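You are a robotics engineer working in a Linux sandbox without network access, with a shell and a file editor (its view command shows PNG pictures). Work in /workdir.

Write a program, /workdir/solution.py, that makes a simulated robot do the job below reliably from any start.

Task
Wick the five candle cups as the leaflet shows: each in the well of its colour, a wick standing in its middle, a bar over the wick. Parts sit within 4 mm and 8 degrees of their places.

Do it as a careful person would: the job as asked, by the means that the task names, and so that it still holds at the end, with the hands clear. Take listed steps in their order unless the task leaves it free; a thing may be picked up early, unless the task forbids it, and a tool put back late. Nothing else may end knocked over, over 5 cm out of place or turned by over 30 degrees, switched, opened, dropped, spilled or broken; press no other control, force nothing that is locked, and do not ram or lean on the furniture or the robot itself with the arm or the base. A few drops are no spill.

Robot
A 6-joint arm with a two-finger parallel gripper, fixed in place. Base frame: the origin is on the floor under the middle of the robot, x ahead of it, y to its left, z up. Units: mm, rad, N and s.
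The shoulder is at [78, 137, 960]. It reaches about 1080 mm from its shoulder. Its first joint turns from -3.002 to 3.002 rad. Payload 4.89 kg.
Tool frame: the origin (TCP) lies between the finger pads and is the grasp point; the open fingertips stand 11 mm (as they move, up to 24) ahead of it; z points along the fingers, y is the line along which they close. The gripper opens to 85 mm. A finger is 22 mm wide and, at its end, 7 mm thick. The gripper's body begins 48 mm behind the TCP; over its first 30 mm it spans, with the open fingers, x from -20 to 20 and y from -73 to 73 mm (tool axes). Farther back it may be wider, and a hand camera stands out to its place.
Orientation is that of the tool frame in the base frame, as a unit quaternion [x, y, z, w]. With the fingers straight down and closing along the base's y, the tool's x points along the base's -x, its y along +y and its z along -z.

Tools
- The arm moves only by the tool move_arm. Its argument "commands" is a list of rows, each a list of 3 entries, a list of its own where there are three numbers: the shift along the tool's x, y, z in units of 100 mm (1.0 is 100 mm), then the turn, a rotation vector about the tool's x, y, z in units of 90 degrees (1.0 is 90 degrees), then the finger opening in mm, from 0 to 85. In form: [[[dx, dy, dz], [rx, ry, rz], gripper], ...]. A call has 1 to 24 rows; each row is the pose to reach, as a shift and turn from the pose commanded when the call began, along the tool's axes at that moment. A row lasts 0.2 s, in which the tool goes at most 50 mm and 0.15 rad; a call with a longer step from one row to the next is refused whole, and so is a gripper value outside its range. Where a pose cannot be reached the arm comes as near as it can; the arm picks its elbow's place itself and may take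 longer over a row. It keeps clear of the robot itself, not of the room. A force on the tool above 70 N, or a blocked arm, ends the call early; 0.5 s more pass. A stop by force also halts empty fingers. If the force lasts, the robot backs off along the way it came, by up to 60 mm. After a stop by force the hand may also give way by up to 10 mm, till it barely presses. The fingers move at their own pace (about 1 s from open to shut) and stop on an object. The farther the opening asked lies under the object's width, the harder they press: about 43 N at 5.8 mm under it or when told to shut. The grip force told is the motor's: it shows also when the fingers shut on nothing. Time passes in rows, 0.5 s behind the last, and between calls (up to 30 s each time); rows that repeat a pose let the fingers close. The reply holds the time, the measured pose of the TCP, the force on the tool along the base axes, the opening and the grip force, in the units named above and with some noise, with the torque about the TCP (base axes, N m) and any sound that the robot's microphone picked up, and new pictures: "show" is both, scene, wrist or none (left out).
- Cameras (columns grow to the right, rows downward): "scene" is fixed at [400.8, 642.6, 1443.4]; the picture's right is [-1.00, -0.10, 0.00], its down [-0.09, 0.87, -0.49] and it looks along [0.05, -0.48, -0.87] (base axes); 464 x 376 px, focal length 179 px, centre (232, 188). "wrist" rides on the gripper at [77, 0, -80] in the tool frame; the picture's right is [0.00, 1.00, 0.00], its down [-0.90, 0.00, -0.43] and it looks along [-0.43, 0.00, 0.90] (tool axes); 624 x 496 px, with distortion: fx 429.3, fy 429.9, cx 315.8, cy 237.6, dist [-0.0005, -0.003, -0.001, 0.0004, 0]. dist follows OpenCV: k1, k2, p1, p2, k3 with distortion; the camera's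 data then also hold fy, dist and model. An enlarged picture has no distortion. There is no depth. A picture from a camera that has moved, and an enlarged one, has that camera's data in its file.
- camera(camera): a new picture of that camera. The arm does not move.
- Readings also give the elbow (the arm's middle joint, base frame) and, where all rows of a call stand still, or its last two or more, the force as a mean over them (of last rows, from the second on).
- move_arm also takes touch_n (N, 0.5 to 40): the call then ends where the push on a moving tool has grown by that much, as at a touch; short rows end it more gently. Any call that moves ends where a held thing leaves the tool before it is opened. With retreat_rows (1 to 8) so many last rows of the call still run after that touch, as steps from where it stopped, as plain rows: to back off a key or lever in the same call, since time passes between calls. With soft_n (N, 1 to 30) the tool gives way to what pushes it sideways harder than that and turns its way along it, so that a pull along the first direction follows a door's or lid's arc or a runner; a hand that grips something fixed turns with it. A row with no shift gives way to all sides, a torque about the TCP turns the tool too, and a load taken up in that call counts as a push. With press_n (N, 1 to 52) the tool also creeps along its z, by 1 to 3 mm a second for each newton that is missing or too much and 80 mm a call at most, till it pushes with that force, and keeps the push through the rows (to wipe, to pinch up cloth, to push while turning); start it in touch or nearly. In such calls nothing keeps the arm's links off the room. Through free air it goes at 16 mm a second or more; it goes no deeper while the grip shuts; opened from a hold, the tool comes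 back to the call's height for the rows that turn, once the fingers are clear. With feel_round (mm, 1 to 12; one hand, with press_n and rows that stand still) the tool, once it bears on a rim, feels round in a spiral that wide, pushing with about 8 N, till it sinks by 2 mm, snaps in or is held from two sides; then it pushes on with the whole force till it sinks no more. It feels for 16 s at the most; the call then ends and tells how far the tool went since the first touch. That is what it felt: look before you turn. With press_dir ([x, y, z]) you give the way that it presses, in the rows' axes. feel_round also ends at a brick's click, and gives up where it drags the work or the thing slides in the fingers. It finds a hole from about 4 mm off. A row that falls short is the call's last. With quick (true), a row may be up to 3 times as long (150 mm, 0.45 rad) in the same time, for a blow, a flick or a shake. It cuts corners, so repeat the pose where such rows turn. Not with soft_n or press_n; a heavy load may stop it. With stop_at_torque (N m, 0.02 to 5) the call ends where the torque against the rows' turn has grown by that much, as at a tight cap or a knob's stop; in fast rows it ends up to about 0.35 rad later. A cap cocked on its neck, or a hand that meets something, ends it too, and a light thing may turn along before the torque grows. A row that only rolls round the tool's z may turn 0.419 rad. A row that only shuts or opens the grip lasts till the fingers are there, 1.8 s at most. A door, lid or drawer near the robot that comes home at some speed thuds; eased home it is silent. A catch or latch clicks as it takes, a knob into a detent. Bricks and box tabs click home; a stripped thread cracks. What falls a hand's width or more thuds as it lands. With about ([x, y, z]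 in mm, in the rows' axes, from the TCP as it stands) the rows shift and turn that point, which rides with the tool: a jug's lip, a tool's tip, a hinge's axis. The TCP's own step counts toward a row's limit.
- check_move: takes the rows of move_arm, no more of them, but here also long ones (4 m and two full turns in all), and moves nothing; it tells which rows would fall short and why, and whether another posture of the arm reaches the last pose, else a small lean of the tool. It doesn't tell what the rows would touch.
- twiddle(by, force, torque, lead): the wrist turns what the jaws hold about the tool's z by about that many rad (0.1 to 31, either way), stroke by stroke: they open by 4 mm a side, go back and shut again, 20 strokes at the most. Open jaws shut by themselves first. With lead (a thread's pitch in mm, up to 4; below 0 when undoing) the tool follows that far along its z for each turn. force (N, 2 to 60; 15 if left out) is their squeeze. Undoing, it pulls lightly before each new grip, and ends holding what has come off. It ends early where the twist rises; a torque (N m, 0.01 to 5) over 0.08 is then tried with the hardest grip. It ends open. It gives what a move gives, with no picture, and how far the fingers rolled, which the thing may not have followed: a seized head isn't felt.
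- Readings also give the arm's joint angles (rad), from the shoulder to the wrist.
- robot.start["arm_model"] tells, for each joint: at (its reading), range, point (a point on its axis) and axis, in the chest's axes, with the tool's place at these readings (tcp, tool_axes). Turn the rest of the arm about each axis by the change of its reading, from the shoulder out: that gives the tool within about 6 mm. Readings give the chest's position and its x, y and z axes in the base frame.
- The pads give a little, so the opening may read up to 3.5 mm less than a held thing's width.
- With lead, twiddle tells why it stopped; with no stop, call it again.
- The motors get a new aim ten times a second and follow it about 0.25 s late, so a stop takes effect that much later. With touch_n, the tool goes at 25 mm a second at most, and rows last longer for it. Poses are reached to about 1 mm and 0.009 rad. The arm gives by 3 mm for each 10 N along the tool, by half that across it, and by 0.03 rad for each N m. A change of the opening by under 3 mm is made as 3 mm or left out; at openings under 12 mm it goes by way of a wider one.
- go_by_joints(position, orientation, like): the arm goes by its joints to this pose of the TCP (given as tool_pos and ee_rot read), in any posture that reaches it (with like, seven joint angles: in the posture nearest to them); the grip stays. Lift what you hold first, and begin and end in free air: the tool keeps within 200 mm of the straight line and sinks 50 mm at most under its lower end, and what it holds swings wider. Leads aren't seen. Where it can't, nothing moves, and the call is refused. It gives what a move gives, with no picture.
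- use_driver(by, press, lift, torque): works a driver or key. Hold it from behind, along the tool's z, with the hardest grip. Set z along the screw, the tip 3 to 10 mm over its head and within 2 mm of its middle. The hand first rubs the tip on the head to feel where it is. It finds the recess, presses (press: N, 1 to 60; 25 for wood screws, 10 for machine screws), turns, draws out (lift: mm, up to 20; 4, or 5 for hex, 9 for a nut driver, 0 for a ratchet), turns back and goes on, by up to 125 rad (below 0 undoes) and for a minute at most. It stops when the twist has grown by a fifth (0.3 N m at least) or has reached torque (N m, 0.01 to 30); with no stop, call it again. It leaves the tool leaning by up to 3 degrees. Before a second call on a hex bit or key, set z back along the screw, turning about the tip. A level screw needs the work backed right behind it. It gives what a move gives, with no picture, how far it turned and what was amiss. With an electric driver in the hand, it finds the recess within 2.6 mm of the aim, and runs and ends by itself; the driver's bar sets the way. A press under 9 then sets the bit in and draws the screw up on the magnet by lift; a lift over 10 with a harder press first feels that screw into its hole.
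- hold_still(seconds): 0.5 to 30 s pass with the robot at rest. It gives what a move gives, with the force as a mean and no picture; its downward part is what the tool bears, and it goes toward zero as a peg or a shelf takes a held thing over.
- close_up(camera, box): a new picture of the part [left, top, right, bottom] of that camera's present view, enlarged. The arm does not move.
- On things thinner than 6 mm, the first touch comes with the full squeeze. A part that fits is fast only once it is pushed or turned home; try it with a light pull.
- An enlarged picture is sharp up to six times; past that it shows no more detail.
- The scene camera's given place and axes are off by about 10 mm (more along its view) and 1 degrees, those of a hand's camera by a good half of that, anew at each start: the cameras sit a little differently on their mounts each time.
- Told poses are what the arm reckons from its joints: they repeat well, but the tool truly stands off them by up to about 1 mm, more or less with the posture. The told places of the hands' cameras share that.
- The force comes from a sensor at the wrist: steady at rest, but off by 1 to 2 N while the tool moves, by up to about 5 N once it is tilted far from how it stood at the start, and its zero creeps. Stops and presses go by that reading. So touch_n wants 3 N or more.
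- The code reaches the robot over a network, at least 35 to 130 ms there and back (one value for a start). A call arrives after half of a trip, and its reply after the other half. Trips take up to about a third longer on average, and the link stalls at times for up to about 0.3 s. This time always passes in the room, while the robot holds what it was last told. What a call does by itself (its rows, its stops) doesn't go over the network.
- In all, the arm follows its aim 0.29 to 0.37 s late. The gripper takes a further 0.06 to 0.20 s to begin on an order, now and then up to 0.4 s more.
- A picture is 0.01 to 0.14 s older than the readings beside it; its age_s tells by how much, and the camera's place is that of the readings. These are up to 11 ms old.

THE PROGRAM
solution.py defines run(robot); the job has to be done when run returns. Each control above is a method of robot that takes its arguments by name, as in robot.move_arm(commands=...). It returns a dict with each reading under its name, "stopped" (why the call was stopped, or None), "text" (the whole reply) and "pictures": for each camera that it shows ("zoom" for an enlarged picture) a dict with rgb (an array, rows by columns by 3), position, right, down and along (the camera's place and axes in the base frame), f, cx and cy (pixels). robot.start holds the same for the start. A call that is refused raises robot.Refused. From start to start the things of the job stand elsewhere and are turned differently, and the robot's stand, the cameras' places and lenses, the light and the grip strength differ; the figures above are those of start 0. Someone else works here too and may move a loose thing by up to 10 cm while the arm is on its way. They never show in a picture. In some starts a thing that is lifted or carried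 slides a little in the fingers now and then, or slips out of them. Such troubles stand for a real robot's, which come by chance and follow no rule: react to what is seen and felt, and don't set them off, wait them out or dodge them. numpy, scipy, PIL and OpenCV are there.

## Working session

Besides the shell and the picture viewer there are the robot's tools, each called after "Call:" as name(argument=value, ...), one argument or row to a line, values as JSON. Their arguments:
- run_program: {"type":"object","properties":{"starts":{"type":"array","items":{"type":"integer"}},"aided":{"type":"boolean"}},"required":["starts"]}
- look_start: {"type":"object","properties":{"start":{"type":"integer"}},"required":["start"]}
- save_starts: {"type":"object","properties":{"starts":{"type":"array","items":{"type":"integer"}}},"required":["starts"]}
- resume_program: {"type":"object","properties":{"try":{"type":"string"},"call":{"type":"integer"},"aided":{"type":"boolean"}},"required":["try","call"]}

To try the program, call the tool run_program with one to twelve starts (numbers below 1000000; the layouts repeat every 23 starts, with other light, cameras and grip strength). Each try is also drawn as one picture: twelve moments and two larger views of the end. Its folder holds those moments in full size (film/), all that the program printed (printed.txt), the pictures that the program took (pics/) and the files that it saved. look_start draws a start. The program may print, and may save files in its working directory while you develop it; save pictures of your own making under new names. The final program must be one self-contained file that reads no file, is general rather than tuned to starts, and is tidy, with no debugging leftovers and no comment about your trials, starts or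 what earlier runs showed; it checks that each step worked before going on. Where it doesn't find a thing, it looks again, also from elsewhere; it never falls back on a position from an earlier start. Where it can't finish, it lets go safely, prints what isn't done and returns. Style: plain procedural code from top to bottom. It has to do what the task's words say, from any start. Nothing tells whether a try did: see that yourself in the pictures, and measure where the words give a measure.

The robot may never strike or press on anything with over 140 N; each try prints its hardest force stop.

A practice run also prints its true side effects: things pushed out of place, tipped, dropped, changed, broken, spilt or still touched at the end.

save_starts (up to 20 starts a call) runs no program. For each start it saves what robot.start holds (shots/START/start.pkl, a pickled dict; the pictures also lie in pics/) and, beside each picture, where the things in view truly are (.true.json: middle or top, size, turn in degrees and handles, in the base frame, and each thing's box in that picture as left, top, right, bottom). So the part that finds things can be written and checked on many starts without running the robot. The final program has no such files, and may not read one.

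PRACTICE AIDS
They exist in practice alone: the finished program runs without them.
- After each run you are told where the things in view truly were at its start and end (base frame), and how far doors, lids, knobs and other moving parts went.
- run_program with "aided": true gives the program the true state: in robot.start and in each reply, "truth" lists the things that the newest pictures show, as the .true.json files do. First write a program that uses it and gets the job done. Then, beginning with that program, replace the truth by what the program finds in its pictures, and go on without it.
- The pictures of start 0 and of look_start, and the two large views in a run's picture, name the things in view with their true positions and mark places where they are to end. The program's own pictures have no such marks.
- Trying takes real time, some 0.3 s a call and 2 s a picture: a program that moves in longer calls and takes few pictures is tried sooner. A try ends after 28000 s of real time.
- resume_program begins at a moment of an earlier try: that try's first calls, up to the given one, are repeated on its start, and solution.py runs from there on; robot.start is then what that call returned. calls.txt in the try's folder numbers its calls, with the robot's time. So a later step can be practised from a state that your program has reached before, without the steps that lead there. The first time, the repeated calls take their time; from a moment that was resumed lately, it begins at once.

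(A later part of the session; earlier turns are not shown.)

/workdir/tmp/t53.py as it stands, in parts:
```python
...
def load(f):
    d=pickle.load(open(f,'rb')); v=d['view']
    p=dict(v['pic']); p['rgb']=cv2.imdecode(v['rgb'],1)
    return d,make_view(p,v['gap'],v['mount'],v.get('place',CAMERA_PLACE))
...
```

Call:
run_program(
  starts=[161,162,163,165,167,168,170,173,175,177,180,183],
  aided=true,
)

```text
start 161: the program ran to its end; ended at 1005 s after 375 calls; force stops 0; side effects: none; picture: runs/031_start161/film.png
truly, at the start (base frame, mm): pouring jig middle [405.0, 684.0, 762.0], turned 0.0 degrees; candle cup middle [72.0, 578.0, 776.0], turned -108.0 degrees; tabbed wick middle [518.0, 384.0, 780.0], turned 133.0 degrees; centring bar middle [654.0, 581.0, 763.0], turned 0.0 degrees; candle cup middle [94.0, 417.0, 773.0], turned -155.0 degrees; tabbed wick middle [645.0, 457.0, 789.0], turned 0.0 degrees; centring bar middle [755.0, 570.0, 763.0], turned 0.0 degrees; candle cup middle [210.0, 570.0, 776.0], turned 0.0 degrees; tabbed wick middle [720.0, 461.0, 789.0], turned -4.0 degrees; centring bar middle [639.0, 709.0, 755.0], turned 5.0 degrees; candle cup middle [318.0, 415.0, 772.0], turned 144.0 degrees; tabbed wick middle [604.0, 503.0, 789.0], turned -145.0 degrees; centring bar middle [764.0, 715.0, 753.0], turned -106.0 degrees; candle cup middle [449.0, 454.0, 776.0], turned -80.0 degrees; tabbed wick middle [675.0, 512.0, 789.0], turned 0.0 degrees; centring bar middle [655.0, 670.0, 763.0], turned 0.0 degrees
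truly, at the end (base frame, mm): pouring jig middle [405.0, 684.0, 762.0], turned 0.0 degrees; candle cup middle [260.0, 693.0, 790.0], turned -86.0 degrees; tabbed wick middle [477.0, 693.0, 809.0], turned 153.0 degrees; centring bar middle [548.0, 691.0, 820.0], turned -90.0 degrees; candle cup middle [333.0, 692.0, 790.0], turned -156.0 degrees; tabbed wick middle [333.0, 692.0, 809.0], turned 16.0 degrees; centring bar middle [405.0, 691.0, 820.0], turned 90.0 degrees; candle cup middle [405.0, 692.0, 790.0], turned -157.0 degrees; tabbed wick middle [406.0, 692.0, 809.0], turned 66.0 degrees; centring bar middle [333.0, 691.0, 820.0], turned -90.0 degrees; candle cup middle [476.0, 692.0, 790.0], turned 132.0 degrees; tabbed wick middle [547.0, 692.0, 809.0], turned -29.0 degrees; centring bar middle [476.0, 693.0, 820.0], turned -90.0 degrees; candle cup middle [547.0, 692.0, 790.0], turned -100.0 degrees; tabbed wick middle [260.0, 693.0, 809.0], turned 30.0 degrees; centring bar middle [260.0, 693.0, 820.0], turned 90.0 degrees
Looking again: staged in row 10: the held thing left the tool
Looking again: staged in row 6: the held thing left the tool
Looking again: staged in row 5: the held thing left the tool
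Looking again: staged in row 3: the held thing left the tool
Looking again: staged in row 3: the held thing left the tool
Looking again: staged in row 6: the held thing left the tool
Looking again: the fingers didn't close on a bar
end t=1005 undone []

start 162: the program ran to its end; ended at 700 s after 288 calls; force stops 0; side effects: none; picture: runs/031_start162/film.png
truly, at the start (base frame, mm): pouring jig middle [301.0, 719.0, 762.0], turned -179.0 degrees; candle cup middle [221.0, 555.0, 776.0], turned 161.0 degrees; centring bar middle [536.0, 611.0, 763.0], turned 28.0 degrees; candle cup middle [-10.0, 526.0, 776.0], turned 90.0 degrees; centring bar middle [675.0, 626.0, 763.0], turned 24.0 degrees; candle cup middle [22.0, 636.0, 776.0], turned 46.0 degrees; centring bar middle [636.0, 753.0, 755.0], turned -8.0 degrees; candle cup middle [-64.0, 644.0, 776.0], turned -156.0 degrees; centring bar middle [635.0, 686.0, 763.0], turned 176.0 degrees; candle cup middle [331.0, 521.0, 776.0], turned 52.0 degrees; centring bar middle [563.0, 757.0, 755.0], turned 71.0 degrees
truly, at the end (base frame, mm): pouring jig middle [301.0, 719.0, 762.0], turned -179.0 degrees; candle cup middle [445.0, 713.0, 790.0], turned 122.0 degrees; tabbed wick middle [302.0, 710.0, 809.0], turned 12.0 degrees; centring bar middle [157.0, 707.0, 820.0], turned 90.0 degrees; candle cup middle [373.0, 712.0, 790.0], turned 31.0 degrees; tabbed wick middle [229.0, 711.0, 809.0], turned 42.0 degrees; centring bar middle [301.0, 710.0, 820.0], turned 91.0 degrees; candle cup middle [301.0, 710.0, 790.0], turned -13.0 degrees; tabbed wick middle [445.0, 714.0, 809.0], turned 157.0 degrees; centring bar middle [373.0, 711.0, 820.0], turned 90.0 degrees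; candle cup middle [229.0, 710.0, 790.0], turned -145.0 degrees; tabbed wick middle [157.0, 708.0, 809.0], turned 30.0 degrees; centring bar middle [230.0, 710.0, 820.0], turned -90.0 degrees; candle cup middle [157.0, 707.0, 790.0], turned 81.0 degrees; tabbed wick middle [373.0, 712.0, 809.0], turned 140.0 degrees; centring bar middle [445.0, 713.0, 820.0], turned 91.0 degrees
Looking again: staged in row 4: the held thing left the tool
Looking again: staged in row 3: the held thing left the tool
Looking again: staged in row 7: the held thing left the tool
Looking again: staged in row 4: the held thing left the tool
Looking again: staged in row 4: the held thing left the tool
Looking again: staged in row 7: the held thing left the tool
end t=700 undone []

start 163: the program ran to its end; ended at 815 s after 306 calls; force stops 0; side effects: none; picture: runs/031_start163/film.png
truly, at the start (base frame, mm): pouring jig middle [208.0, 723.0, 762.0], turned 0.0 degrees; candle cup middle [-128.0, 659.0, 776.0], turned 52.0 degrees; centring bar middle [458.0, 610.0, 763.0], turned 0.0 degrees; candle cup middle [249.0, 527.0, 776.0], turned 41.0 degrees; centring bar middle [558.0, 611.0, 763.0], turned 0.0 degrees; candle cup middle [39.0, 614.0, 776.0], turned -146.0 degrees; centring bar middle [458.0, 660.0, 763.0], turned 0.0 degrees; candle cup middle [18.0, 503.0, 776.0], turned -31.0 degrees; centring bar middle [539.0, 742.0, 755.0], turned -21.0 degrees; candle cup middle [-164.0, 554.0, 776.0], turned -72.0 degrees; centring bar middle [469.0, 761.0, 752.0], turned -112.0 degrees
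truly, at the end (base frame, mm): pouring jig middle [208.0, 723.0, 762.0], turned 0.0 degrees; candle cup middle [63.0, 729.0, 790.0], turned 42.0 degrees; tabbed wick middle [279.0, 731.0, 809.0], turned -151.0 degrees; centring bar middle [137.0, 731.0, 820.0], turned 91.0 degrees; candle cup middle [136.0, 730.0, 790.0], turned 85.0 degrees; tabbed wick middle [136.0, 731.0, 809.0], turned 76.0 degrees; centring bar middle [279.0, 731.0, 820.0], turned 91.0 degrees; candle cup middle [207.0, 732.0, 790.0], turned 114.0 degrees; tabbed wick middle [206.0, 732.0, 809.0], turned 31.0 degrees; centring bar middle [63.0, 729.0, 820.0], turned 90.0 degrees; candle cup middle [280.0, 730.0, 790.0], turned -11.0 degrees; tabbed wick middle [351.0, 731.0, 809.0], turned 148.0 degrees; centring bar middle [351.0, 730.0, 820.0], turned -90.0 degrees; candle cup middle [351.0, 731.0, 790.0], turned -151.0 degrees; tabbed wick middle [63.0, 730.0, 809.0], turned 31.0 degrees; centring bar middle [207.0, 732.0, 820.0], turned -90.0 degrees
Looking again: stopped in row 9: the held thing left the tool; the commanded pose is now the measured one
Looking again: staged in row 4: the held thing left the tool
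Looking again: staged in row 4: the held thing left the tool
Looking again: staged in row 5: the held thing left the tool
Looking again: staged in row 5: the held thing left the tool
Looking again: staged in row 4: the held thing left the tool
Looking again: stopped in row 5: the held thing left the tool; the commanded pose is now the measured one
Looking again: staged in row 4: the held thing left the tool
end t=815 undone []

start 165: the program ran to its end; ended at 672 s after 266 calls; force stops 0; side effects: none; picture: runs/031_start165/film.png
truly, at the start (base frame, mm): pouring jig middle [186.0, 674.0, 762.0], turned 0.0 degrees; candle cup middle [-80.0, 467.0, 776.0], turned 3.0 degrees; tabbed wick middle [345.0, 433.0, 789.0], turned -43.0 degrees; centring bar middle [436.0, 560.0, 763.0], turned 0.0 degrees; candle cup middle [-192.0, 429.0, 776.0], turned 125.0 degrees; tabbed wick middle [426.0, 447.0, 789.0], turned 0.0 degrees; centring bar middle [536.0, 560.0, 763.0], turned 0.0 degrees; candle cup middle [218.0, 445.0, 776.0], turned 172.0 degrees; tabbed wick middle [486.0, 447.0, 789.0], turned 0.0 degrees; centring bar middle [436.0, 610.0, 763.0], turned 0.0 degrees; candle cup middle [-180.0, 606.0, 776.0], turned -104.0 degrees; tabbed wick middle [396.0, 502.0, 789.0], turned 0.0 degrees; centring bar middle [573.0, 673.0, 755.0], turned 100.0 degrees; candle cup middle [-9.0, 563.0, 776.0], turned 129.0 degrees; tabbed wick middle [456.0, 502.0, 789.0], turned 0.0 degrees; centring bar middle [497.0, 713.0, 755.0], turned -147.0 degrees
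truly, at the end (base frame, mm): pouring jig middle [186.0, 674.0, 762.0], turned 0.0 degrees; candle cup middle [43.0, 683.0, 790.0], turned -5.0 degrees; tabbed wick middle [114.0, 683.0, 809.0], turned -63.0 degrees; centring bar middle [43.0, 683.0, 820.0], turned 91.0 degrees; candle cup middle [114.0, 683.0, 790.0], turned 121.0 degrees; tabbed wick middle [259.0, 683.0, 809.0], turned 17.0 degrees; centring bar middle [114.0, 682.0, 820.0], turned 89.0 degrees; candle cup middle [187.0, 683.0, 790.0], turned -138.0 degrees; tabbed wick middle [331.0, 683.0, 809.0], turned 29.0 degrees; centring bar middle [332.0, 681.0, 820.0], turned 91.0 degrees; candle cup middle [258.0, 682.0, 790.0], turned -104.0 degrees; tabbed wick middle [42.0, 684.0, 809.0], turned 33.0 degrees; centring bar middle [258.0, 682.0, 820.0], turned -91.0 degrees; candle cup middle [329.0, 683.0, 790.0], turned 69.0 degrees; tabbed wick middle [187.0, 683.0, 809.0], turned 30.0 degrees; centring bar middle [186.0, 683.0, 820.0], turned -90.0 degrees
Looking again: staged in row 3: the held thing left the tool
Looking again: staged in row 3: the held thing left the tool
Looking again: staged in row 10: the held thing left the tool
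Looking again: staged in row 12: the held thing left the tool
Looking again: staged in row 12: the held thing left the tool
Looking again: staged in row 6: the held thing left the tool
end t=672 undone []

start 167: the program ran to its end; ended at 788 s after 292 calls; force stops 0; side effects: none; picture: runs/031_start167/film.png
truly, at the start (base frame, mm): pouring jig middle [205.0, 684.0, 762.0], turned 0.0 degrees; candle cup middle [-107.0, 520.0, 776.0], turned 86.0 degrees; tabbed wick middle [335.0, 337.0, 780.0], turned -160.0 degrees; centring bar middle [455.0, 570.0, 763.0], turned 0.0 degrees; candle cup middle [109.0, 418.0, 773.0], turned 152.0 degrees; tabbed wick middle [445.0, 457.0, 789.0], turned 0.0 degrees; centring bar middle [555.0, 570.0, 763.0], turned 0.0 degrees; candle cup middle [245.0, 469.0, 776.0], turned 173.0 degrees; tabbed wick middle [505.0, 457.0, 789.0], turned 0.0 degrees; centring bar middle [455.0, 620.0, 763.0], turned 0.0 degrees; candle cup middle [-177.0, 522.0, 776.0], turned 1.0 degrees; tabbed wick middle [415.0, 512.0, 789.0], turned 0.0 degrees; centring bar middle [616.0, 663.0, 755.0], turned -59.0 degrees; candle cup middle [126.0, 550.0, 776.0], turned 120.0 degrees; tabbed wick middle [475.0, 512.0, 789.0], turned 0.0 degrees; centring bar middle [495.0, 689.0, 757.0], turned -53.0 degrees
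truly, at the end (base frame, mm): pouring jig middle [205.0, 684.0, 762.0], turned 0.0 degrees; candle cup middle [62.0, 692.0, 790.0], turned 66.0 degrees; tabbed wick middle [277.0, 693.0, 809.0], turned -130.0 degrees; centring bar middle [132.0, 691.0, 820.0], turned 90.0 degrees; candle cup middle [132.0, 691.0, 790.0], turned -153.0 degrees; tabbed wick middle [132.0, 691.0, 809.0], turned 28.0 degrees; centring bar middle [205.0, 691.0, 820.0], turned 90.0 degrees; candle cup middle [205.0, 691.0, 790.0], turned -138.0 degrees; tabbed wick middle [204.0, 692.0, 809.0], turned 40.0 degrees; centring bar middle [62.0, 692.0, 820.0], turned 89.0 degrees; candle cup middle [277.0, 693.0, 790.0], turned 6.0 degrees; tabbed wick middle [349.0, 692.0, 809.0], turned 139.0 degrees; centring bar middle [277.0, 693.0, 820.0], turned -90.0 degrees; candle cup middle [348.0, 692.0, 790.0], turned 70.0 degrees; tabbed wick middle [61.0, 693.0, 809.0], turned 39.0 degrees; centring bar middle [349.0, 691.0, 820.0], turned 90.0 degrees
Looking again: staged in row 8: the held thing left the tool
Looking again: staged in row 5: the held thing left the tool
Looking again: staged in row 3: the held thing left the tool
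Looking again: staged in row 5: the held thing left the tool
Looking again: staged in row 4: the held thing left the tool
Looking again: staged in row 7: the held thing left the tool
end t=788 undone []

start 168: the program ran to its end; ended at 672 s after 278 calls; force stops 0; side effects: none; picture: runs/031_start168/film.png
truly, at the start (base frame, mm): pouring jig middle [355.0, 684.0, 762.0], turned 0.0 degrees; candle cup middle [46.0, 613.0, 776.0], turned 3.0 degrees; tabbed wick middle [476.0, 378.0, 746.0], turned 23.0 degrees; centring bar middle [605.0, 570.0, 763.0], turned 0.0 degrees; candle cup middle [280.0, 480.0, 776.0], turned -27.0 degrees; tabbed wick middle [595.0, 457.0, 789.0], turned 0.0 degrees; centring bar middle [705.0, 570.0, 763.0], turned 0.0 degrees; candle cup middle [214.0, 582.0, 776.0], turned 95.0 degrees; tabbed wick middle [655.0, 457.0, 789.0], turned 0.0 degrees; centring bar middle [646.0, 745.0, 751.0], turned -63.0 degrees; candle cup middle [33.0, 463.0, 776.0], turned -60.0 degrees; tabbed wick middle [565.0, 512.0, 789.0], turned 0.0 degrees; centring bar middle [728.0, 717.0, 755.0], turned -170.0 degrees; candle cup middle [134.0, 444.0, 776.0], turned 98.0 degrees; tabbed wick middle [625.0, 512.0, 789.0], turned 0.0 degrees; centring bar middle [630.0, 623.0, 762.0], turned -10.0 degrees
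truly, at the end (base frame, mm): pouring jig middle [355.0, 684.0, 762.0], turned 0.0 degrees; candle cup middle [212.0, 692.0, 790.0], turned -7.0 degrees; tabbed wick middle [500.0, 693.0, 809.0], turned 106.0 degrees; centring bar middle [211.0, 691.0, 820.0], turned 90.0 degrees; candle cup middle [284.0, 692.0, 790.0], turned 23.0 degrees; tabbed wick middle [354.0, 692.0, 809.0], turned 30.0 degrees; centring bar middle [284.0, 691.0, 820.0], turned 90.0 degrees; candle cup middle [354.0, 691.0, 790.0], turned 55.0 degrees; tabbed wick middle [428.0, 692.0, 809.0], turned 21.0 degrees; centring bar middle [355.0, 692.0, 820.0], turned -90.0 degrees; candle cup middle [427.0, 692.0, 790.0], turned -110.0 degrees; tabbed wick middle [212.0, 692.0, 809.0], turned 41.0 degrees; centring bar middle [428.0, 692.0, 820.0], turned -90.0 degrees; candle cup middle [500.0, 693.0, 790.0], turned 59.0 degrees; tabbed wick middle [283.0, 692.0, 809.0], turned 23.0 degrees; centring bar middle [500.0, 693.0, 820.0], turned -90.0 degrees
truly, parts that move: small shipping carton left bottom flap turns from 90 (shut) to 0 (open) degrees: 0 at the start, 0 to 0 on the way, 0 at the end; small shipping carton back bottom flap turns from 90 (shut) to 0 (open) degrees: 0 at the start, 0 to 0 on the way, 0 at the end; small shipping carton front bottom flap turns from 90 (shut) to 0 (open) degrees: 0 at the start, 0 to 0 on the way, 0 at the end
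Looking again: staged in row 4: the held thing left the tool
Looking again: staged in row 5: the held thing left the tool
Looking again: a cup isn't where it was
Looking again: staged in row 5: the held thing left the tool
Looking again: staged in row 4: the held thing left the tool
Looking again: staged in row 5: the held thing left the tool
Looking again: staged in row 3: the held thing left the tool
end t=672 undone []

start 170: the program ran to its end; ended at 606 s after 243 calls; force stops 0; side effects: none; picture: runs/031_start170/film.png
truly, at the start (base frame, mm): pouring jig middle [205.0, 684.0, 762.0], turned 0.0 degrees; candle cup middle [-9.0, 568.0, 776.0], turned 88.0 degrees; centring bar middle [455.0, 570.0, 763.0], turned 0.0 degrees; candle cup middle [142.0, 485.0, 776.0], turned -156.0 degrees; centring bar middle [555.0, 570.0, 763.0], turned 0.0 degrees; candle cup middle [-102.0, 437.0, 776.0], turned 81.0 degrees; tabbed wick middle [531.0, 451.0, 789.0], turned -20.0 degrees; centring bar middle [455.0, 620.0, 763.0], turned 0.0 degrees; candle cup middle [-5.0, 471.0, 776.0], turned -145.0 degrees; centring bar middle [582.0, 711.0, 757.0], turned 116.0 degrees; candle cup middle [-147.0, 598.0, 776.0], turned -78.0 degrees; tabbed wick middle [475.0, 512.0, 789.0], turned 0.0 degrees; centring bar middle [465.0, 733.0, 755.0], turned -12.0 degrees
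truly, at the end (base frame, mm): pouring jig middle [205.0, 684.0, 762.0], turned 0.0 degrees; candle cup middle [61.0, 693.0, 790.0], turned 88.0 degrees; tabbed wick middle [348.0, 692.0, 809.0], turned 72.0 degrees; centring bar middle [61.0, 693.0, 820.0], turned 90.0 degrees; candle cup middle [133.0, 691.0, 790.0], turned -116.0 degrees; tabbed wick middle [205.0, 692.0, 809.0], turned 30.0 degrees; centring bar middle [205.0, 692.0, 820.0], turned 90.0 degrees; candle cup middle [205.0, 692.0, 790.0], turned 111.0 degrees; tabbed wick middle [276.0, 692.0, 809.0], turned 11.0 degrees; centring bar middle [275.0, 692.0, 820.0], turned -91.0 degrees; candle cup middle [277.0, 692.0, 790.0], turned -124.0 degrees; tabbed wick middle [61.0, 693.0, 809.0], turned 40.0 degrees; centring bar middle [348.0, 692.0, 820.0], turned 90.0 degrees; candle cup middle [349.0, 692.0, 790.0], turned -158.0 degrees; tabbed wick middle [133.0, 692.0, 809.0], turned 30.0 degrees; centring bar middle [133.0, 691.0, 820.0], turned -90.0 degrees
Looking again: staged in row 9: the held thing left the tool
Looking again: staged in row 6: the held thing left the tool
Looking again: staged in row 6: the held thing left the tool
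end t=606 undone []

start 173: the program ran to its end; ended at 878 s after 344 calls; force stops 0; side effects: none; picture: runs/031_start173/film.png
truly, at the start (base frame, mm): pouring jig middle [255.0, 684.0, 762.0], turned 0.0 degrees; candle cup middle [146.0, 492.0, 776.0], turned 50.0 degrees; tabbed wick middle [430.0, 375.0, 746.0], turned 172.0 degrees; centring bar middle [505.0, 570.0, 763.0], turned 0.0 degrees; candle cup middle [235.0, 521.0, 776.0], turned 17.0 degrees; tabbed wick middle [495.0, 457.0, 789.0], turned 0.0 degrees; centring bar middle [634.0, 566.0, 761.0], turned -142.0 degrees; candle cup middle [-85.0, 649.0, 776.0], turned -164.0 degrees; tabbed wick middle [555.0, 457.0, 789.0], turned 0.0 degrees; centring bar middle [505.0, 620.0, 763.0], turned 0.0 degrees; candle cup middle [-89.0, 500.0, 776.0], turned 126.0 degrees; tabbed wick middle [465.0, 512.0, 789.0], turned 0.0 degrees; centring bar middle [629.0, 697.0, 758.0], turned 174.0 degrees; candle cup middle [-14.0, 599.0, 776.0], turned 179.0 degrees; tabbed wick middle [540.0, 498.0, 789.0], turned 88.0 degrees; centring bar middle [573.0, 740.0, 751.0], turned -13.0 degrees
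truly, at the end (base frame, mm): pouring jig middle [255.0, 684.0, 762.0], turned 0.0 degrees; candle cup middle [112.0, 691.0, 790.0], turned 52.0 degrees; tabbed wick middle [400.0, 693.0, 809.0], turned 33.0 degrees; centring bar middle [184.0, 693.0, 820.0], turned 90.0 degrees; candle cup middle [184.0, 693.0, 790.0], turned 57.0 degrees; tabbed wick middle [184.0, 693.0, 809.0], turned 39.0 degrees; centring bar middle [327.0, 692.0, 820.0], turned -90.0 degrees; candle cup middle [256.0, 692.0, 790.0], turned -151.0 degrees; tabbed wick middle [328.0, 693.0, 809.0], turned 139.0 degrees; centring bar middle [112.0, 690.0, 820.0], turned 90.0 degrees; candle cup middle [328.0, 692.0, 790.0], turned 57.0 degrees; tabbed wick middle [112.0, 691.0, 809.0], turned 40.0 degrees; centring bar middle [399.0, 692.0, 820.0], turned 90.0 degrees; candle cup middle [400.0, 692.0, 790.0], turned 118.0 degrees; tabbed wick middle [255.0, 692.0, 809.0], turned 108.0 degrees; centring bar middle [256.0, 692.0, 820.0], turned -90.0 degrees
Looking again: staged in row 4: the held thing left the tool
Looking again: staged in row 3: the held thing left the tool
Looking again: staged in row 5: the held thing left the tool
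Looking again: staged in row 4: the held thing left the tool
Looking again: staged in row 5: the held thing left the tool
Looking again: staged in row 6: the held thing left the tool
Looking again: a bar isn't where it was
Looking again: the bar doesn't go in
Looking again: the bar doesn't go in
end t=878 undone []

start 175: the program ran to its end; ended at 791 s after 305 calls; force stops 0; side effects: none; picture: runs/031_start175/film.png
truly, at the start (base frame, mm): pouring jig middle [105.0, 684.0, 762.0], turned 0.0 degrees; candle cup middle [-262.0, 466.0, 776.0], turned 76.0 degrees; tabbed wick middle [182.0, 398.0, 780.0], turned -126.0 degrees; centring bar middle [285.0, 563.0, 755.0], turned 44.0 degrees; candle cup middle [-20.0, 466.0, 776.0], turned 157.0 degrees; tabbed wick middle [345.0, 457.0, 789.0], turned 0.0 degrees; centring bar middle [482.0, 593.0, 762.0], turned 3.0 degrees; candle cup middle [85.0, 537.0, 776.0], turned -177.0 degrees; tabbed wick middle [405.0, 457.0, 789.0], turned 0.0 degrees; centring bar middle [355.0, 620.0, 763.0], turned 0.0 degrees; candle cup middle [-176.0, 416.0, 772.0], turned 8.0 degrees; tabbed wick middle [315.0, 512.0, 789.0], turned 0.0 degrees; centring bar middle [461.0, 732.0, 752.0], turned -129.0 degrees; candle cup middle [107.0, 468.0, 776.0], turned -178.0 degrees; tabbed wick middle [375.0, 512.0, 789.0], turned 0.0 degrees; centring bar middle [341.0, 700.0, 757.0], turned -162.0 degrees
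truly, at the end (base frame, mm): pouring jig middle [105.0, 684.0, 762.0], turned 0.0 degrees; candle cup middle [-39.0, 691.0, 790.0], turned 56.0 degrees; tabbed wick middle [249.0, 691.0, 809.0], turned -115.0 degrees; centring bar middle [34.0, 692.0, 820.0], turned 90.0 degrees; candle cup middle [34.0, 691.0, 790.0], turned -109.0 degrees; tabbed wick middle [105.0, 691.0, 809.0], turned 35.0 degrees; centring bar middle [105.0, 692.0, 820.0], turned 90.0 degrees; candle cup middle [105.0, 691.0, 790.0], turned -177.0 degrees; tabbed wick middle [177.0, 692.0, 809.0], turned 30.0 degrees; centring bar middle [-38.0, 692.0, 820.0], turned 90.0 degrees; candle cup middle [177.0, 692.0, 790.0], turned 7.0 degrees; tabbed wick middle [-39.0, 691.0, 809.0], turned 41.0 degrees; centring bar middle [177.0, 692.0, 820.0], turned -90.0 degrees; candle cup middle [249.0, 691.0, 790.0], turned -148.0 degrees; tabbed wick middle [34.0, 692.0, 809.0], turned 40.0 degrees; centring bar middle [249.0, 691.0, 820.0], turned 90.0 degrees
Looking again: staged in row 5: the held thing left the tool
Looking again: staged in row 6: the held thing left the tool
Looking again: stopped in row 16: the held thing left the tool; the commanded pose is now the measured one
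Looking again: staged in row 9: the held thing left the tool
Looking again: staged in row 3: the held thing left the tool
Looking again: staged in row 4: the held thing left the tool
Looking again: staged in row 4: the held thing left the tool
end t=791 undone []

start 177: the program ran to its end; ended at 582 s after 239 calls; force stops 0; side effects: none; picture: runs/031_start177/film.png
truly, at the start (base frame, mm): pouring jig middle [256.0, 671.0, 762.0], turned -1.0 degrees; candle cup middle [-41.0, 601.0, 776.0], turned -139.0 degrees; tabbed wick middle [427.0, 361.0, 780.0], turned -37.0 degrees; centring bar middle [477.0, 567.0, 761.0], turned -148.0 degrees; candle cup middle [81.0, 559.0, 776.0], turned 52.0 degrees; tabbed wick middle [493.0, 442.0, 789.0], turned -1.0 degrees; centring bar middle [604.0, 554.0, 763.0], turned -1.0 degrees; candle cup middle [-117.0, 455.0, 776.0], turned 117.0 degrees; tabbed wick middle [580.0, 440.0, 789.0], turned -18.0 degrees; centring bar middle [506.0, 691.0, 755.0], turned -169.0 degrees; candle cup middle [175.0, 517.0, 776.0], turned 33.0 degrees; tabbed wick middle [464.0, 497.0, 789.0], turned -1.0 degrees; centring bar middle [593.0, 664.0, 763.0], turned 121.0 degrees; candle cup middle [306.0, 468.0, 776.0], turned -43.0 degrees; tabbed wick middle [524.0, 496.0, 789.0], turned -1.0 degrees; centring bar middle [505.0, 655.0, 763.0], turned -1.0 degrees
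truly, at the end (base frame, mm): pouring jig middle [256.0, 671.0, 762.0], turned -1.0 degrees; candle cup middle [112.0, 680.0, 790.0], turned -159.0 degrees; tabbed wick middle [399.0, 678.0, 809.0], turned -19.0 degrees; centring bar middle [183.0, 681.0, 820.0], turned -91.0 degrees; candle cup middle [183.0, 681.0, 790.0], turned 82.0 degrees; tabbed wick middle [256.0, 679.0, 809.0], turned 31.0 degrees; centring bar middle [399.0, 676.0, 820.0], turned 89.0 degrees; candle cup middle [256.0, 679.0, 790.0], turned 135.0 degrees; tabbed wick middle [328.0, 678.0, 809.0], turned 11.0 degrees; centring bar middle [255.0, 678.0, 820.0], turned 89.0 degrees; candle cup middle [328.0, 678.0, 790.0], turned -7.0 degrees; tabbed wick middle [111.0, 681.0, 809.0], turned 39.0 degrees; centring bar middle [328.0, 677.0, 820.0], turned 89.0 degrees; candle cup middle [399.0, 677.0, 790.0], turned -77.0 degrees; tabbed wick middle [183.0, 681.0, 809.0], turned 39.0 degrees; centring bar middle [112.0, 680.0, 820.0], turned 90.0 degrees
Looking again: staged in row 7: the held thing left the tool
Looking again: staged in row 4: the held thing left the tool
Looking again: staged in row 6: the held thing left the tool
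Looking again: staged in row 4: the held thing left the tool
Looking again: staged in row 4: the held thing left the tool
end t=582 undone []

start 180: the program ran to its end; ended at 912 s after 352 calls; force stops 0; side effects: none; picture: runs/031_start180/film.png
truly, at the start (base frame, mm): pouring jig middle [105.0, 684.0, 762.0], turned 0.0 degrees; candle cup middle [-204.0, 600.0, 776.0], turned 97.0 degrees; tabbed wick middle [272.0, 384.0, 746.0], turned 178.0 degrees; centring bar middle [355.0, 570.0, 763.0], turned 0.0 degrees; candle cup middle [145.0, 473.0, 776.0], turned 16.0 degrees; tabbed wick middle [343.0, 466.0, 789.0], turned 173.0 degrees; centring bar middle [455.0, 570.0, 763.0], turned 0.0 degrees; candle cup middle [-283.0, 514.0, 776.0], turned -131.0 degrees; tabbed wick middle [405.0, 457.0, 789.0], turned 0.0 degrees; centring bar middle [355.0, 620.0, 763.0], turned 0.0 degrees; candle cup middle [-18.0, 567.0, 776.0], turned -88.0 degrees; tabbed wick middle [315.0, 512.0, 789.0], turned 0.0 degrees; centring bar middle [483.0, 701.0, 761.0], turned -143.0 degrees; candle cup middle [54.0, 421.0, 773.0], turned 38.0 degrees; tabbed wick middle [375.0, 512.0, 789.0], turned 0.0 degrees; centring bar middle [397.0, 680.0, 755.0], turned -80.0 degrees
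truly, at the end (base frame, mm): pouring jig middle [105.0, 684.0, 762.0], turned 0.0 degrees; candle cup middle [-39.0, 691.0, 790.0], turned 86.0 degrees; tabbed wick middle [177.0, 692.0, 809.0], turned 56.0 degrees; centring bar middle [33.0, 692.0, 820.0], turned 90.0 degrees; candle cup middle [33.0, 692.0, 790.0], turned 57.0 degrees; tabbed wick middle [250.0, 693.0, 809.0], turned 79.0 degrees; centring bar middle [104.0, 691.0, 820.0], turned 90.0 degrees; candle cup middle [104.0, 692.0, 790.0], turned -15.0 degrees; tabbed wick middle [104.0, 692.0, 809.0], turned 40.0 degrees; centring bar middle [-38.0, 692.0, 820.0], turned 90.0 degrees; candle cup middle [178.0, 692.0, 790.0], turned -71.0 degrees; tabbed wick middle [-39.0, 692.0, 809.0], turned 41.0 degrees; centring bar middle [250.0, 692.0, 820.0], turned 90.0 degrees; candle cup middle [249.0, 692.0, 790.0], turned -7.0 degrees; tabbed wick middle [33.0, 692.0, 809.0], turned 36.0 degrees; centring bar middle [178.0, 692.0, 820.0], turned 91.0 degrees
Looking again: staged in row 3: the held thing left the tool
Looking again: stopped in row 5: the held thing left the tool; the commanded pose is now the measured one
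Looking again: staged in row 9: the held thing left the tool
Looking again: a cup isn't where it was
Looking again: staged in row 5: the held thing left the tool
Looking again: staged in row 3: the held thing left the tool
Looking again: the fingers didn't close on a wick
Looking again: the fingers didn't close on a wick
Looking again: stopped in row 5: the held thing left the tool; the commanded pose is now the measured one
Looking again: staged in row 5: the held thing left the tool
Looking again: staged in row 11: the held thing left the tool
end t=912 undone []

start 183: the program ran to its end; ended at 986 s after 346 calls; force stops 0; side effects: none; picture: runs/031_start183/film.png
truly, at the start (base frame, mm): pouring jig middle [391.0, 730.0, 762.0], turned 0.0 degrees; candle cup middle [6.0, 581.0, 776.0], turned -60.0 degrees; tabbed wick middle [528.0, 516.0, 789.0], turned -129.0 degrees; centring bar middle [640.0, 614.0, 763.0], turned 0.0 degrees; candle cup middle [367.0, 571.0, 776.0], turned 139.0 degrees; tabbed wick middle [629.0, 501.0, 789.0], turned 0.0 degrees; centring bar middle [740.0, 613.0, 763.0], turned 0.0 degrees; candle cup middle [186.0, 635.0, 776.0], turned -38.0 degrees; tabbed wick middle [689.0, 501.0, 789.0], turned 0.0 degrees; centring bar middle [640.0, 664.0, 763.0], turned 0.0 degrees; candle cup middle [281.0, 544.0, 776.0], turned -123.0 degrees; tabbed wick middle [599.0, 556.0, 789.0], turned 0.0 degrees; centring bar middle [740.0, 663.0, 763.0], turned 0.0 degrees; candle cup middle [26.0, 676.0, 776.0], turned -86.0 degrees; tabbed wick middle [659.0, 556.0, 789.0], turned 0.0 degrees; centring bar middle [679.0, 745.0, 757.0], turned -10.0 degrees
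truly, at the end (base frame, mm): pouring jig middle [391.0, 730.0, 762.0], turned 0.0 degrees; candle cup middle [247.0, 739.0, 790.0], turned -29.0 degrees; tabbed wick middle [247.0, 738.0, 809.0], turned 40.0 degrees; centring bar middle [318.0, 738.0, 820.0], turned 89.0 degrees; candle cup middle [319.0, 738.0, 790.0], turned -29.0 degrees; tabbed wick middle [461.0, 738.0, 809.0], turned 79.0 degrees; centring bar middle [390.0, 737.0, 820.0], turned 90.0 degrees; candle cup middle [391.0, 738.0, 790.0], turned -49.0 degrees; tabbed wick middle [533.0, 736.0, 809.0], turned 120.0 degrees; centring bar middle [246.0, 738.0, 820.0], turned 90.0 degrees; candle cup middle [462.0, 738.0, 790.0], turned -154.0 degrees; tabbed wick middle [318.0, 738.0, 809.0], turned 29.0 degrees; centring bar middle [462.0, 738.0, 820.0], turned 90.0 degrees; candle cup middle [534.0, 736.0, 790.0], turned -146.0 degrees; tabbed wick middle [390.0, 738.0, 809.0], turned 29.0 degrees; centring bar middle [534.0, 737.0, 820.0], turned 90.0 degrees
Looking again: a cup isn't where it was
Looking again: staged in row 5: the held thing left the tool
Looking again: staged in row 9: the held thing left the tool
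Looking again: staged in row 11: the held thing left the tool
Looking again: staged in row 4: the held thing left the tool
Looking again: staged in row 12: the held thing left the tool
Looking again: staged in row 4: the held thing left the tool
end t=986 undone []
```

```bash
cd /workdir; F() { grep -v ' stock \|parts:\|in cup\|   well\|mouth vote' runs/$1/log.txt | cut -c1-190; }; F 031_start165 | grep -A12 "pick bar \[.*well 4 4"; echo; F 031_start173 | tail -62 | head -56; echo;  F 031_start180 | grep -B4 -A1 "close on a wick"
```

```text
 249   624s pick bar [276.3 490.1 757. ] tilt 94 -> well 4 4 cost 50 grip 66/84 lean 49 askew [-0.  0.  0.]
 251   637s     pick bar mark 0.69 d [ 0.7  0.2 -0.1] rot [ 4.8 -0.1 -0.5] vs truth [ 1.   0.4 -0.1] tilt 90/90
 254   641s   grip missed -0.1 gap 66.1 force 32 None
 256   648s     hold bar mark 0.78 d [-3.2  1.  -0.9] rot [-3.5  0.  -0.6] vs truth [-1.5  1.5 -1.1] tilt 3/0
 256   648s     target cup mark 0.64 d [-1.5  0.7 -0. ] rot [-0. -0.  0.] vs truth [ 0.9 -0.3 -0.5] tilt 0/0
 256   648s     target wick mark 0.83 d [-1.8  0.1 -0. ] rot [0. 0. 0.] vs truth [-0.9  0.3 -0.5] tilt 0/0
 258   653s   put missed 0.9 off [ 0.4 -0.5] force [1.0, 3.3, 1.4] stopped in row 3: the force on the tool 
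 261   657s     left bar mark 0.80 d [ 1.  -0.5  0. ] rot [-0.  -0.2  0.1] vs truth [ 0.5  0.6 -1. ] tilt 0/0
 266   672s END undone [] cpu 107 MB 317

 240   595s TROUBLE [557.4 562.8 802.1] a bar isn't where it was
 244   606s pick bar [630.7 697.4 758.1] tilt 31 -> well 2 2 cost 28 grip 66/84 lean 3 askew [ 0. -0.  0.]
 246   625s     pick bar mark 0.94 d [-0.9  0.2  0.1] rot [-3.7  0.2  0.2] vs truth [0.8 0.6 0.2] tilt 28/30
 249   628s   grip missed -0.5 gap 65.9 force 20 None
 250   633s     hold bar mark 0.96 d [-0.1  0.1 -3. ] rot [-0.1  1.6 -0.3] vs truth [ 0.8 -0.  -2.7] tilt 2/2
 250   633s     target cup mark 0.67 d [ 0.2 -0.1 -0. ] rot [0. 0. 0.] vs truth [ 0.7 -0.6  0.4] tilt 0/0
 250   633s     target wick mark 0.91 d [4.2 0.8 0.4] rot [-0.   3.1  0. ] vs truth [5.7 0.4 0.8] tilt 3/0
 252   636s   put missed 27.6 off [6.7 1.6] force [0.3, -0.4, 0.7] stopped in row 2: the force on the tool 
 254   638s     hold bar mark 0.95 d [0.2 0.1 0.1] rot [0.3 1.4 0.2] vs truth [ 0.9 -0.6 -3.1] tilt 1/2
 254   638s     target cup mark 0.63 d [-0.4  0.1  0. ] rot [-0.  0.  0.] vs truth [ 0.2 -0.3  0.4] tilt 0/0
 254   638s     target wick mark 0.90 d [4.1 1.9 0.5] rot [-0.1  3.2 -0. ] vs truth [5.6 1.5 0.9] tilt 3/0
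 256   641s   put missed 27.2 off [6.6 1.7] force [0.3, -0.1, 0.6] stopped in row 2: the force on the tool 
 258   644s     hold bar mark 0.93 d [0.2 0.1 0.2] rot [0.  1.  0.2] vs truth [ 0.7 -0.2 -3.3] tilt 1/4
 258   644s     target cup mark 0.65 d [ 0.1  0.  -0. ] rot [ 0.  0. -0.] vs truth [ 0.6 -0.4  0.4] tilt 0/0
 258   644s     target wick mark 0.89 d [4.3 2.3 0.4] rot [-0.8  3.2  0. ] vs truth [5.8 1.9 0.8] tilt 3/0
 260   647s   put missed 27.3 off [6.1 3.4] force [0.2, -0.1, 2.3] stopped in row 2: the force on the tool 
 261   648s TROUBLE [269.3 695.9 892.3] the bar doesn't go in
 265   657s INSPECT 2
 270   675s     hold bar mark 0.90 d [ 0.1  0.1 -0.5] rot [ 0.1  1.7 -0. ] vs truth [ 1.  -0.6 -4. ] tilt 2/5
 270   675s     target cup mark 0.66 d [-0.2 -0.1 -0. ] rot [0. 0. 0.] vs truth [ 0.4 -0.5  0.4] tilt 0/0
 270   675s     target wick mark 0.95 d [1.8 1.2 0.8] rot [-3.   6.5 -0. ] vs truth [3.3 1.2 1.2] tilt 7/0
 272   678s   put missed 26.2 off [7.3 3.7] force [-0.4, -0.4, 1.2] stopped in row 2: the force on the tool 
 274   680s     hold bar mark 0.87 d [ 0.2 -0.4 -0.7] rot [ 0.1 -2.   0.1] vs truth [ 1.2 -0.5 -4.3] tilt 2/8
 274   680s     target cup mark 0.67 d [ 0.3  0.2 -0. ] rot [-0.  0. -0.] vs truth [ 0.9 -0.2  0.4] tilt 0/0
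 274   680s     target wick mark 0.83 d [2.1 1.6 1. ] rot [-4.5  7.8  0. ] vs truth [3.6 1.7 1.4] tilt 9/0
 276   684s   put missed 24.6 off [6.7 4.8] force [-0.1, -0.2, 0.4] stopped in row 2: the force on the tool 
 278   686s     hold bar mark 0.89 d [0.2 0.1 3.3] rot [ 0.2 -1.   0.1] vs truth [ 1.1 -0.2 -1.8] tilt 1/8
 278   686s     target cup mark 0.67 d [ 0.2  0.  -0. ] rot [ 0.  0. -0.] vs truth [ 0.7 -0.4  0.4] tilt 0/0
 278   686s     target wick mark 0.91 d [3.9 2.  0.4] rot [-0.9  3.8  0. ] vs truth [5.4 2.1 0.8] tilt 4/0
 280   689s   put missed 28.0 off [7.2 2.5] force [0.0, -0.1, 2.2] stopped in row 2: the force on the tool 
 281   690s TROUBLE [269.4 695.5 890.4] the bar doesn't go in
 285   699s INSPECT 2
 289   712s     hold bar mark 0.96 d [-0.   0.5 -1.1] rot [-0.6 -1.   0.1] vs truth [ 1.2  1.1 -2.8] tilt 24/17
 295   726s pick bar [573.9 740.4 752.6] tilt 8 -> well 2 2 cost 4 grip 16/34 lean 8 askew [0. 0. 0.]
 296   740s     pick bar mark 0.76 d [ 0.7  0.4 -0.1] rot [-0.   0.8  0. ] vs truth [ 1.6 -0.1  1.5] tilt 9/10
 299   743s   grip missed -0.1 gap 16.4 force 16 None
 300   748s     hold bar mark 0.68 d [-0.3  0.3 -0.5] rot [ 3.8  0.2 -0.3] vs truth [ 1.3 -1.7  1.3] tilt 4/7
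 300   748s     target cup mark 0.72 d [-0.  -0.8  0. ] rot [ 0.  0. -0.] vs truth [ 0.5 -1.2  0.4] tilt 0/0
 300   748s     target wick mark 0.80 d [ 0.2 -0.5 -0. ] rot [0. 0. 0.] vs truth [ 1.4 -0.6  0.4] tilt 0/0
 302   752s   put missed 1.2 off [-0.1 -0.5] force [-0.1, 0.3, 0.3] stopped in row 3: the force on the tool 
 305   756s     left bar mark 0.71 d [ 0.3 -0.7  0. ] rot [ 0.  -0.   0.1] vs truth [ 0.9 -1.1 -0.1] tilt 0/0
 305   756s pick bar [561.  472.8 756.3] tilt 179 -> well 3 None cost 49 grip 66/84 lean 30 askew [0. 0. 0.]
 306   764s     pick bar mark 0.72 d [-0.9 -0.4 -0.5] rot [-0.   0.2 -0. ] vs truth [ 0.2 -1.6  0.8] tilt 180/180
 309   768s   grip missed 0.3 gap 65.9 force 22 None
 311   775s     hold bar mark 0.74 d [-0.2  0.  -0.6] rot [-0.4 -0.2  0.1] vs truth [ 1.3 -0.3  0.6] tilt 90/90
 317   789s pick bar [167.  500.7 756.9] tilt 90 -> well 3 3 cost 54 grip 66/84 lean 55 askew [0. 0. 0.]
 318   806s     pick bar mark 0.59 d [-0.3  0.1  0.1] rot [-0.1  0.1 -0.4] vs truth [ 0.7 -0.2 -0.1] tilt 90/90
 321   810s   grip missed -0.6 gap 65.9 force 22 None
 323   817s     hold bar mark 0.75 d [ 1.3 -0.1  0.1] rot [0.1 0.3 1. ] vs truth [ 1.4 -0.5  0.1] tilt 0/0
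 323   817s     target cup mark 0.69 d [0.5 0.4 0. ] rot [-0.  0. -0.] vs truth [ 1.1 -0.1  0.4] tilt 0/0
 323   817s     target wick mark 0.95 d [0.7 0.3 0. ] rot [-0. -0. -0.] vs truth [ 1.3 -0.3  0.4] tilt 0/0
 325   821s   put missed 0.1 off [ 0.  -0.5] force [0.4, 0.4, 0.7] stopped in row 3: the force on the tool 
 328   825s     left bar mark 0.79 d [-0.5 -0.2 -0. ] rot [-0.   0.1 -0.1] vs truth [ 1.1 -0.6 -0.1] tilt 0/0
 328   825s pick bar [346.8 500.2 755. ] tilt 0 -> well 4 4 cost 0 grip 16/34 lean 0 askew [0. 0. 0.]
 330   833s     pick bar mark 0.75 d [-0.5  0.2  0. ] rot [ 0.  -0.1  0.2] vs truth [ 0.4 -0.6  0. ] tilt 0/0
 333   836s   grip missed -0.4 gap 16.0 force 15 None

 164   413s     left wick mark 0.89 d [-1.  3.  0.] rot [-0.  0. -0.] vs truth [-0.8  2.7 -0.4] tilt 0/0
 164   413s pick wick [305.5 428.3 751.1] tilt 102 -> well 3 None cost 74 grip 3/21 lean 15 askew [0. 0. 0.]
 165   417s     pick wick mark 0.80 d [-1.6 -1.8 -0.1] rot [ 0.1 -0.9  0. ] vs truth [-2.1 -1.6  1.1] tilt 102/103
 168   421s   grip missed 0.1 gap 0.0 force 23 None
 169   423s TROUBLE [304.8 421.5 773.1] the fingers didn't close on a wick
 173   432s pick wick [270.7 383.9 746.4] tilt 95 -> well 3 None cost 64 grip 3/21 lean 35 askew [ 0. -0.  0.]
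--
 197   491s     left wick mark 0.88 d [-0.   0.3 -0. ] rot [-0. -0. -0.] vs truth [-0.8  0.  -0.4] tilt 0/0
 197   491s pick wick [299.5 431.4 750.6] tilt 104 -> well 4 None cost 76 grip 3/21 lean 17 askew [0. 0. 0.]
 200   505s     pick wick mark 0.81 d [ 1.2  1.6 -0. ] rot [ 0.3 -3.3 -0. ] vs truth [-1.2 -0.   0.6] tilt 102/102
 203   509s   grip missed 0.0 gap 0.0 force 20 None
 204   511s TROUBLE [302.7 428.3 775. ] the fingers didn't close on a wick
 208   523s pick wick [300.3 431.6 750.9] tilt 102 -> well 4 None cost 80 grip 3/12 lean 46 askew [ 0. -0.  0.]
```

```bash
cd /workdir; grep "in cup" runs/031_start173/log.txt | sed -n '/^ 250/,/^ 300/p'; python - <<'E'
import cv2,numpy as np,pickle
a=cv2.imread('runs/031_start173/d0250_target_wick.jpg')
d=pickle.load(open('runs/031_start173/d0250_target_wick.pkl','rb'))
raw=cv2.imdecode(d['view']['rgb'],1)[:,:,::-1]
cv2.imwrite('tmp/v.png',np.hstack([a,raw]))
E
```

```text
 250   633s      in cup: standing 0.77 leaning 0.91 tilt 3
 254   638s      in cup: standing 0.72 leaning 0.90 tilt 3
 258   644s      in cup: standing 0.70 leaning 0.89 tilt 3
 270   675s      in cup: standing 0.72 leaning 0.95 tilt 7
 274   680s      in cup: standing 0.70 leaning 0.83 tilt 9
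 278   686s      in cup: standing 0.57 leaning 0.91 tilt 4
 300   748s      in cup: standing 0.80 leaning 0.80 tilt 3
```

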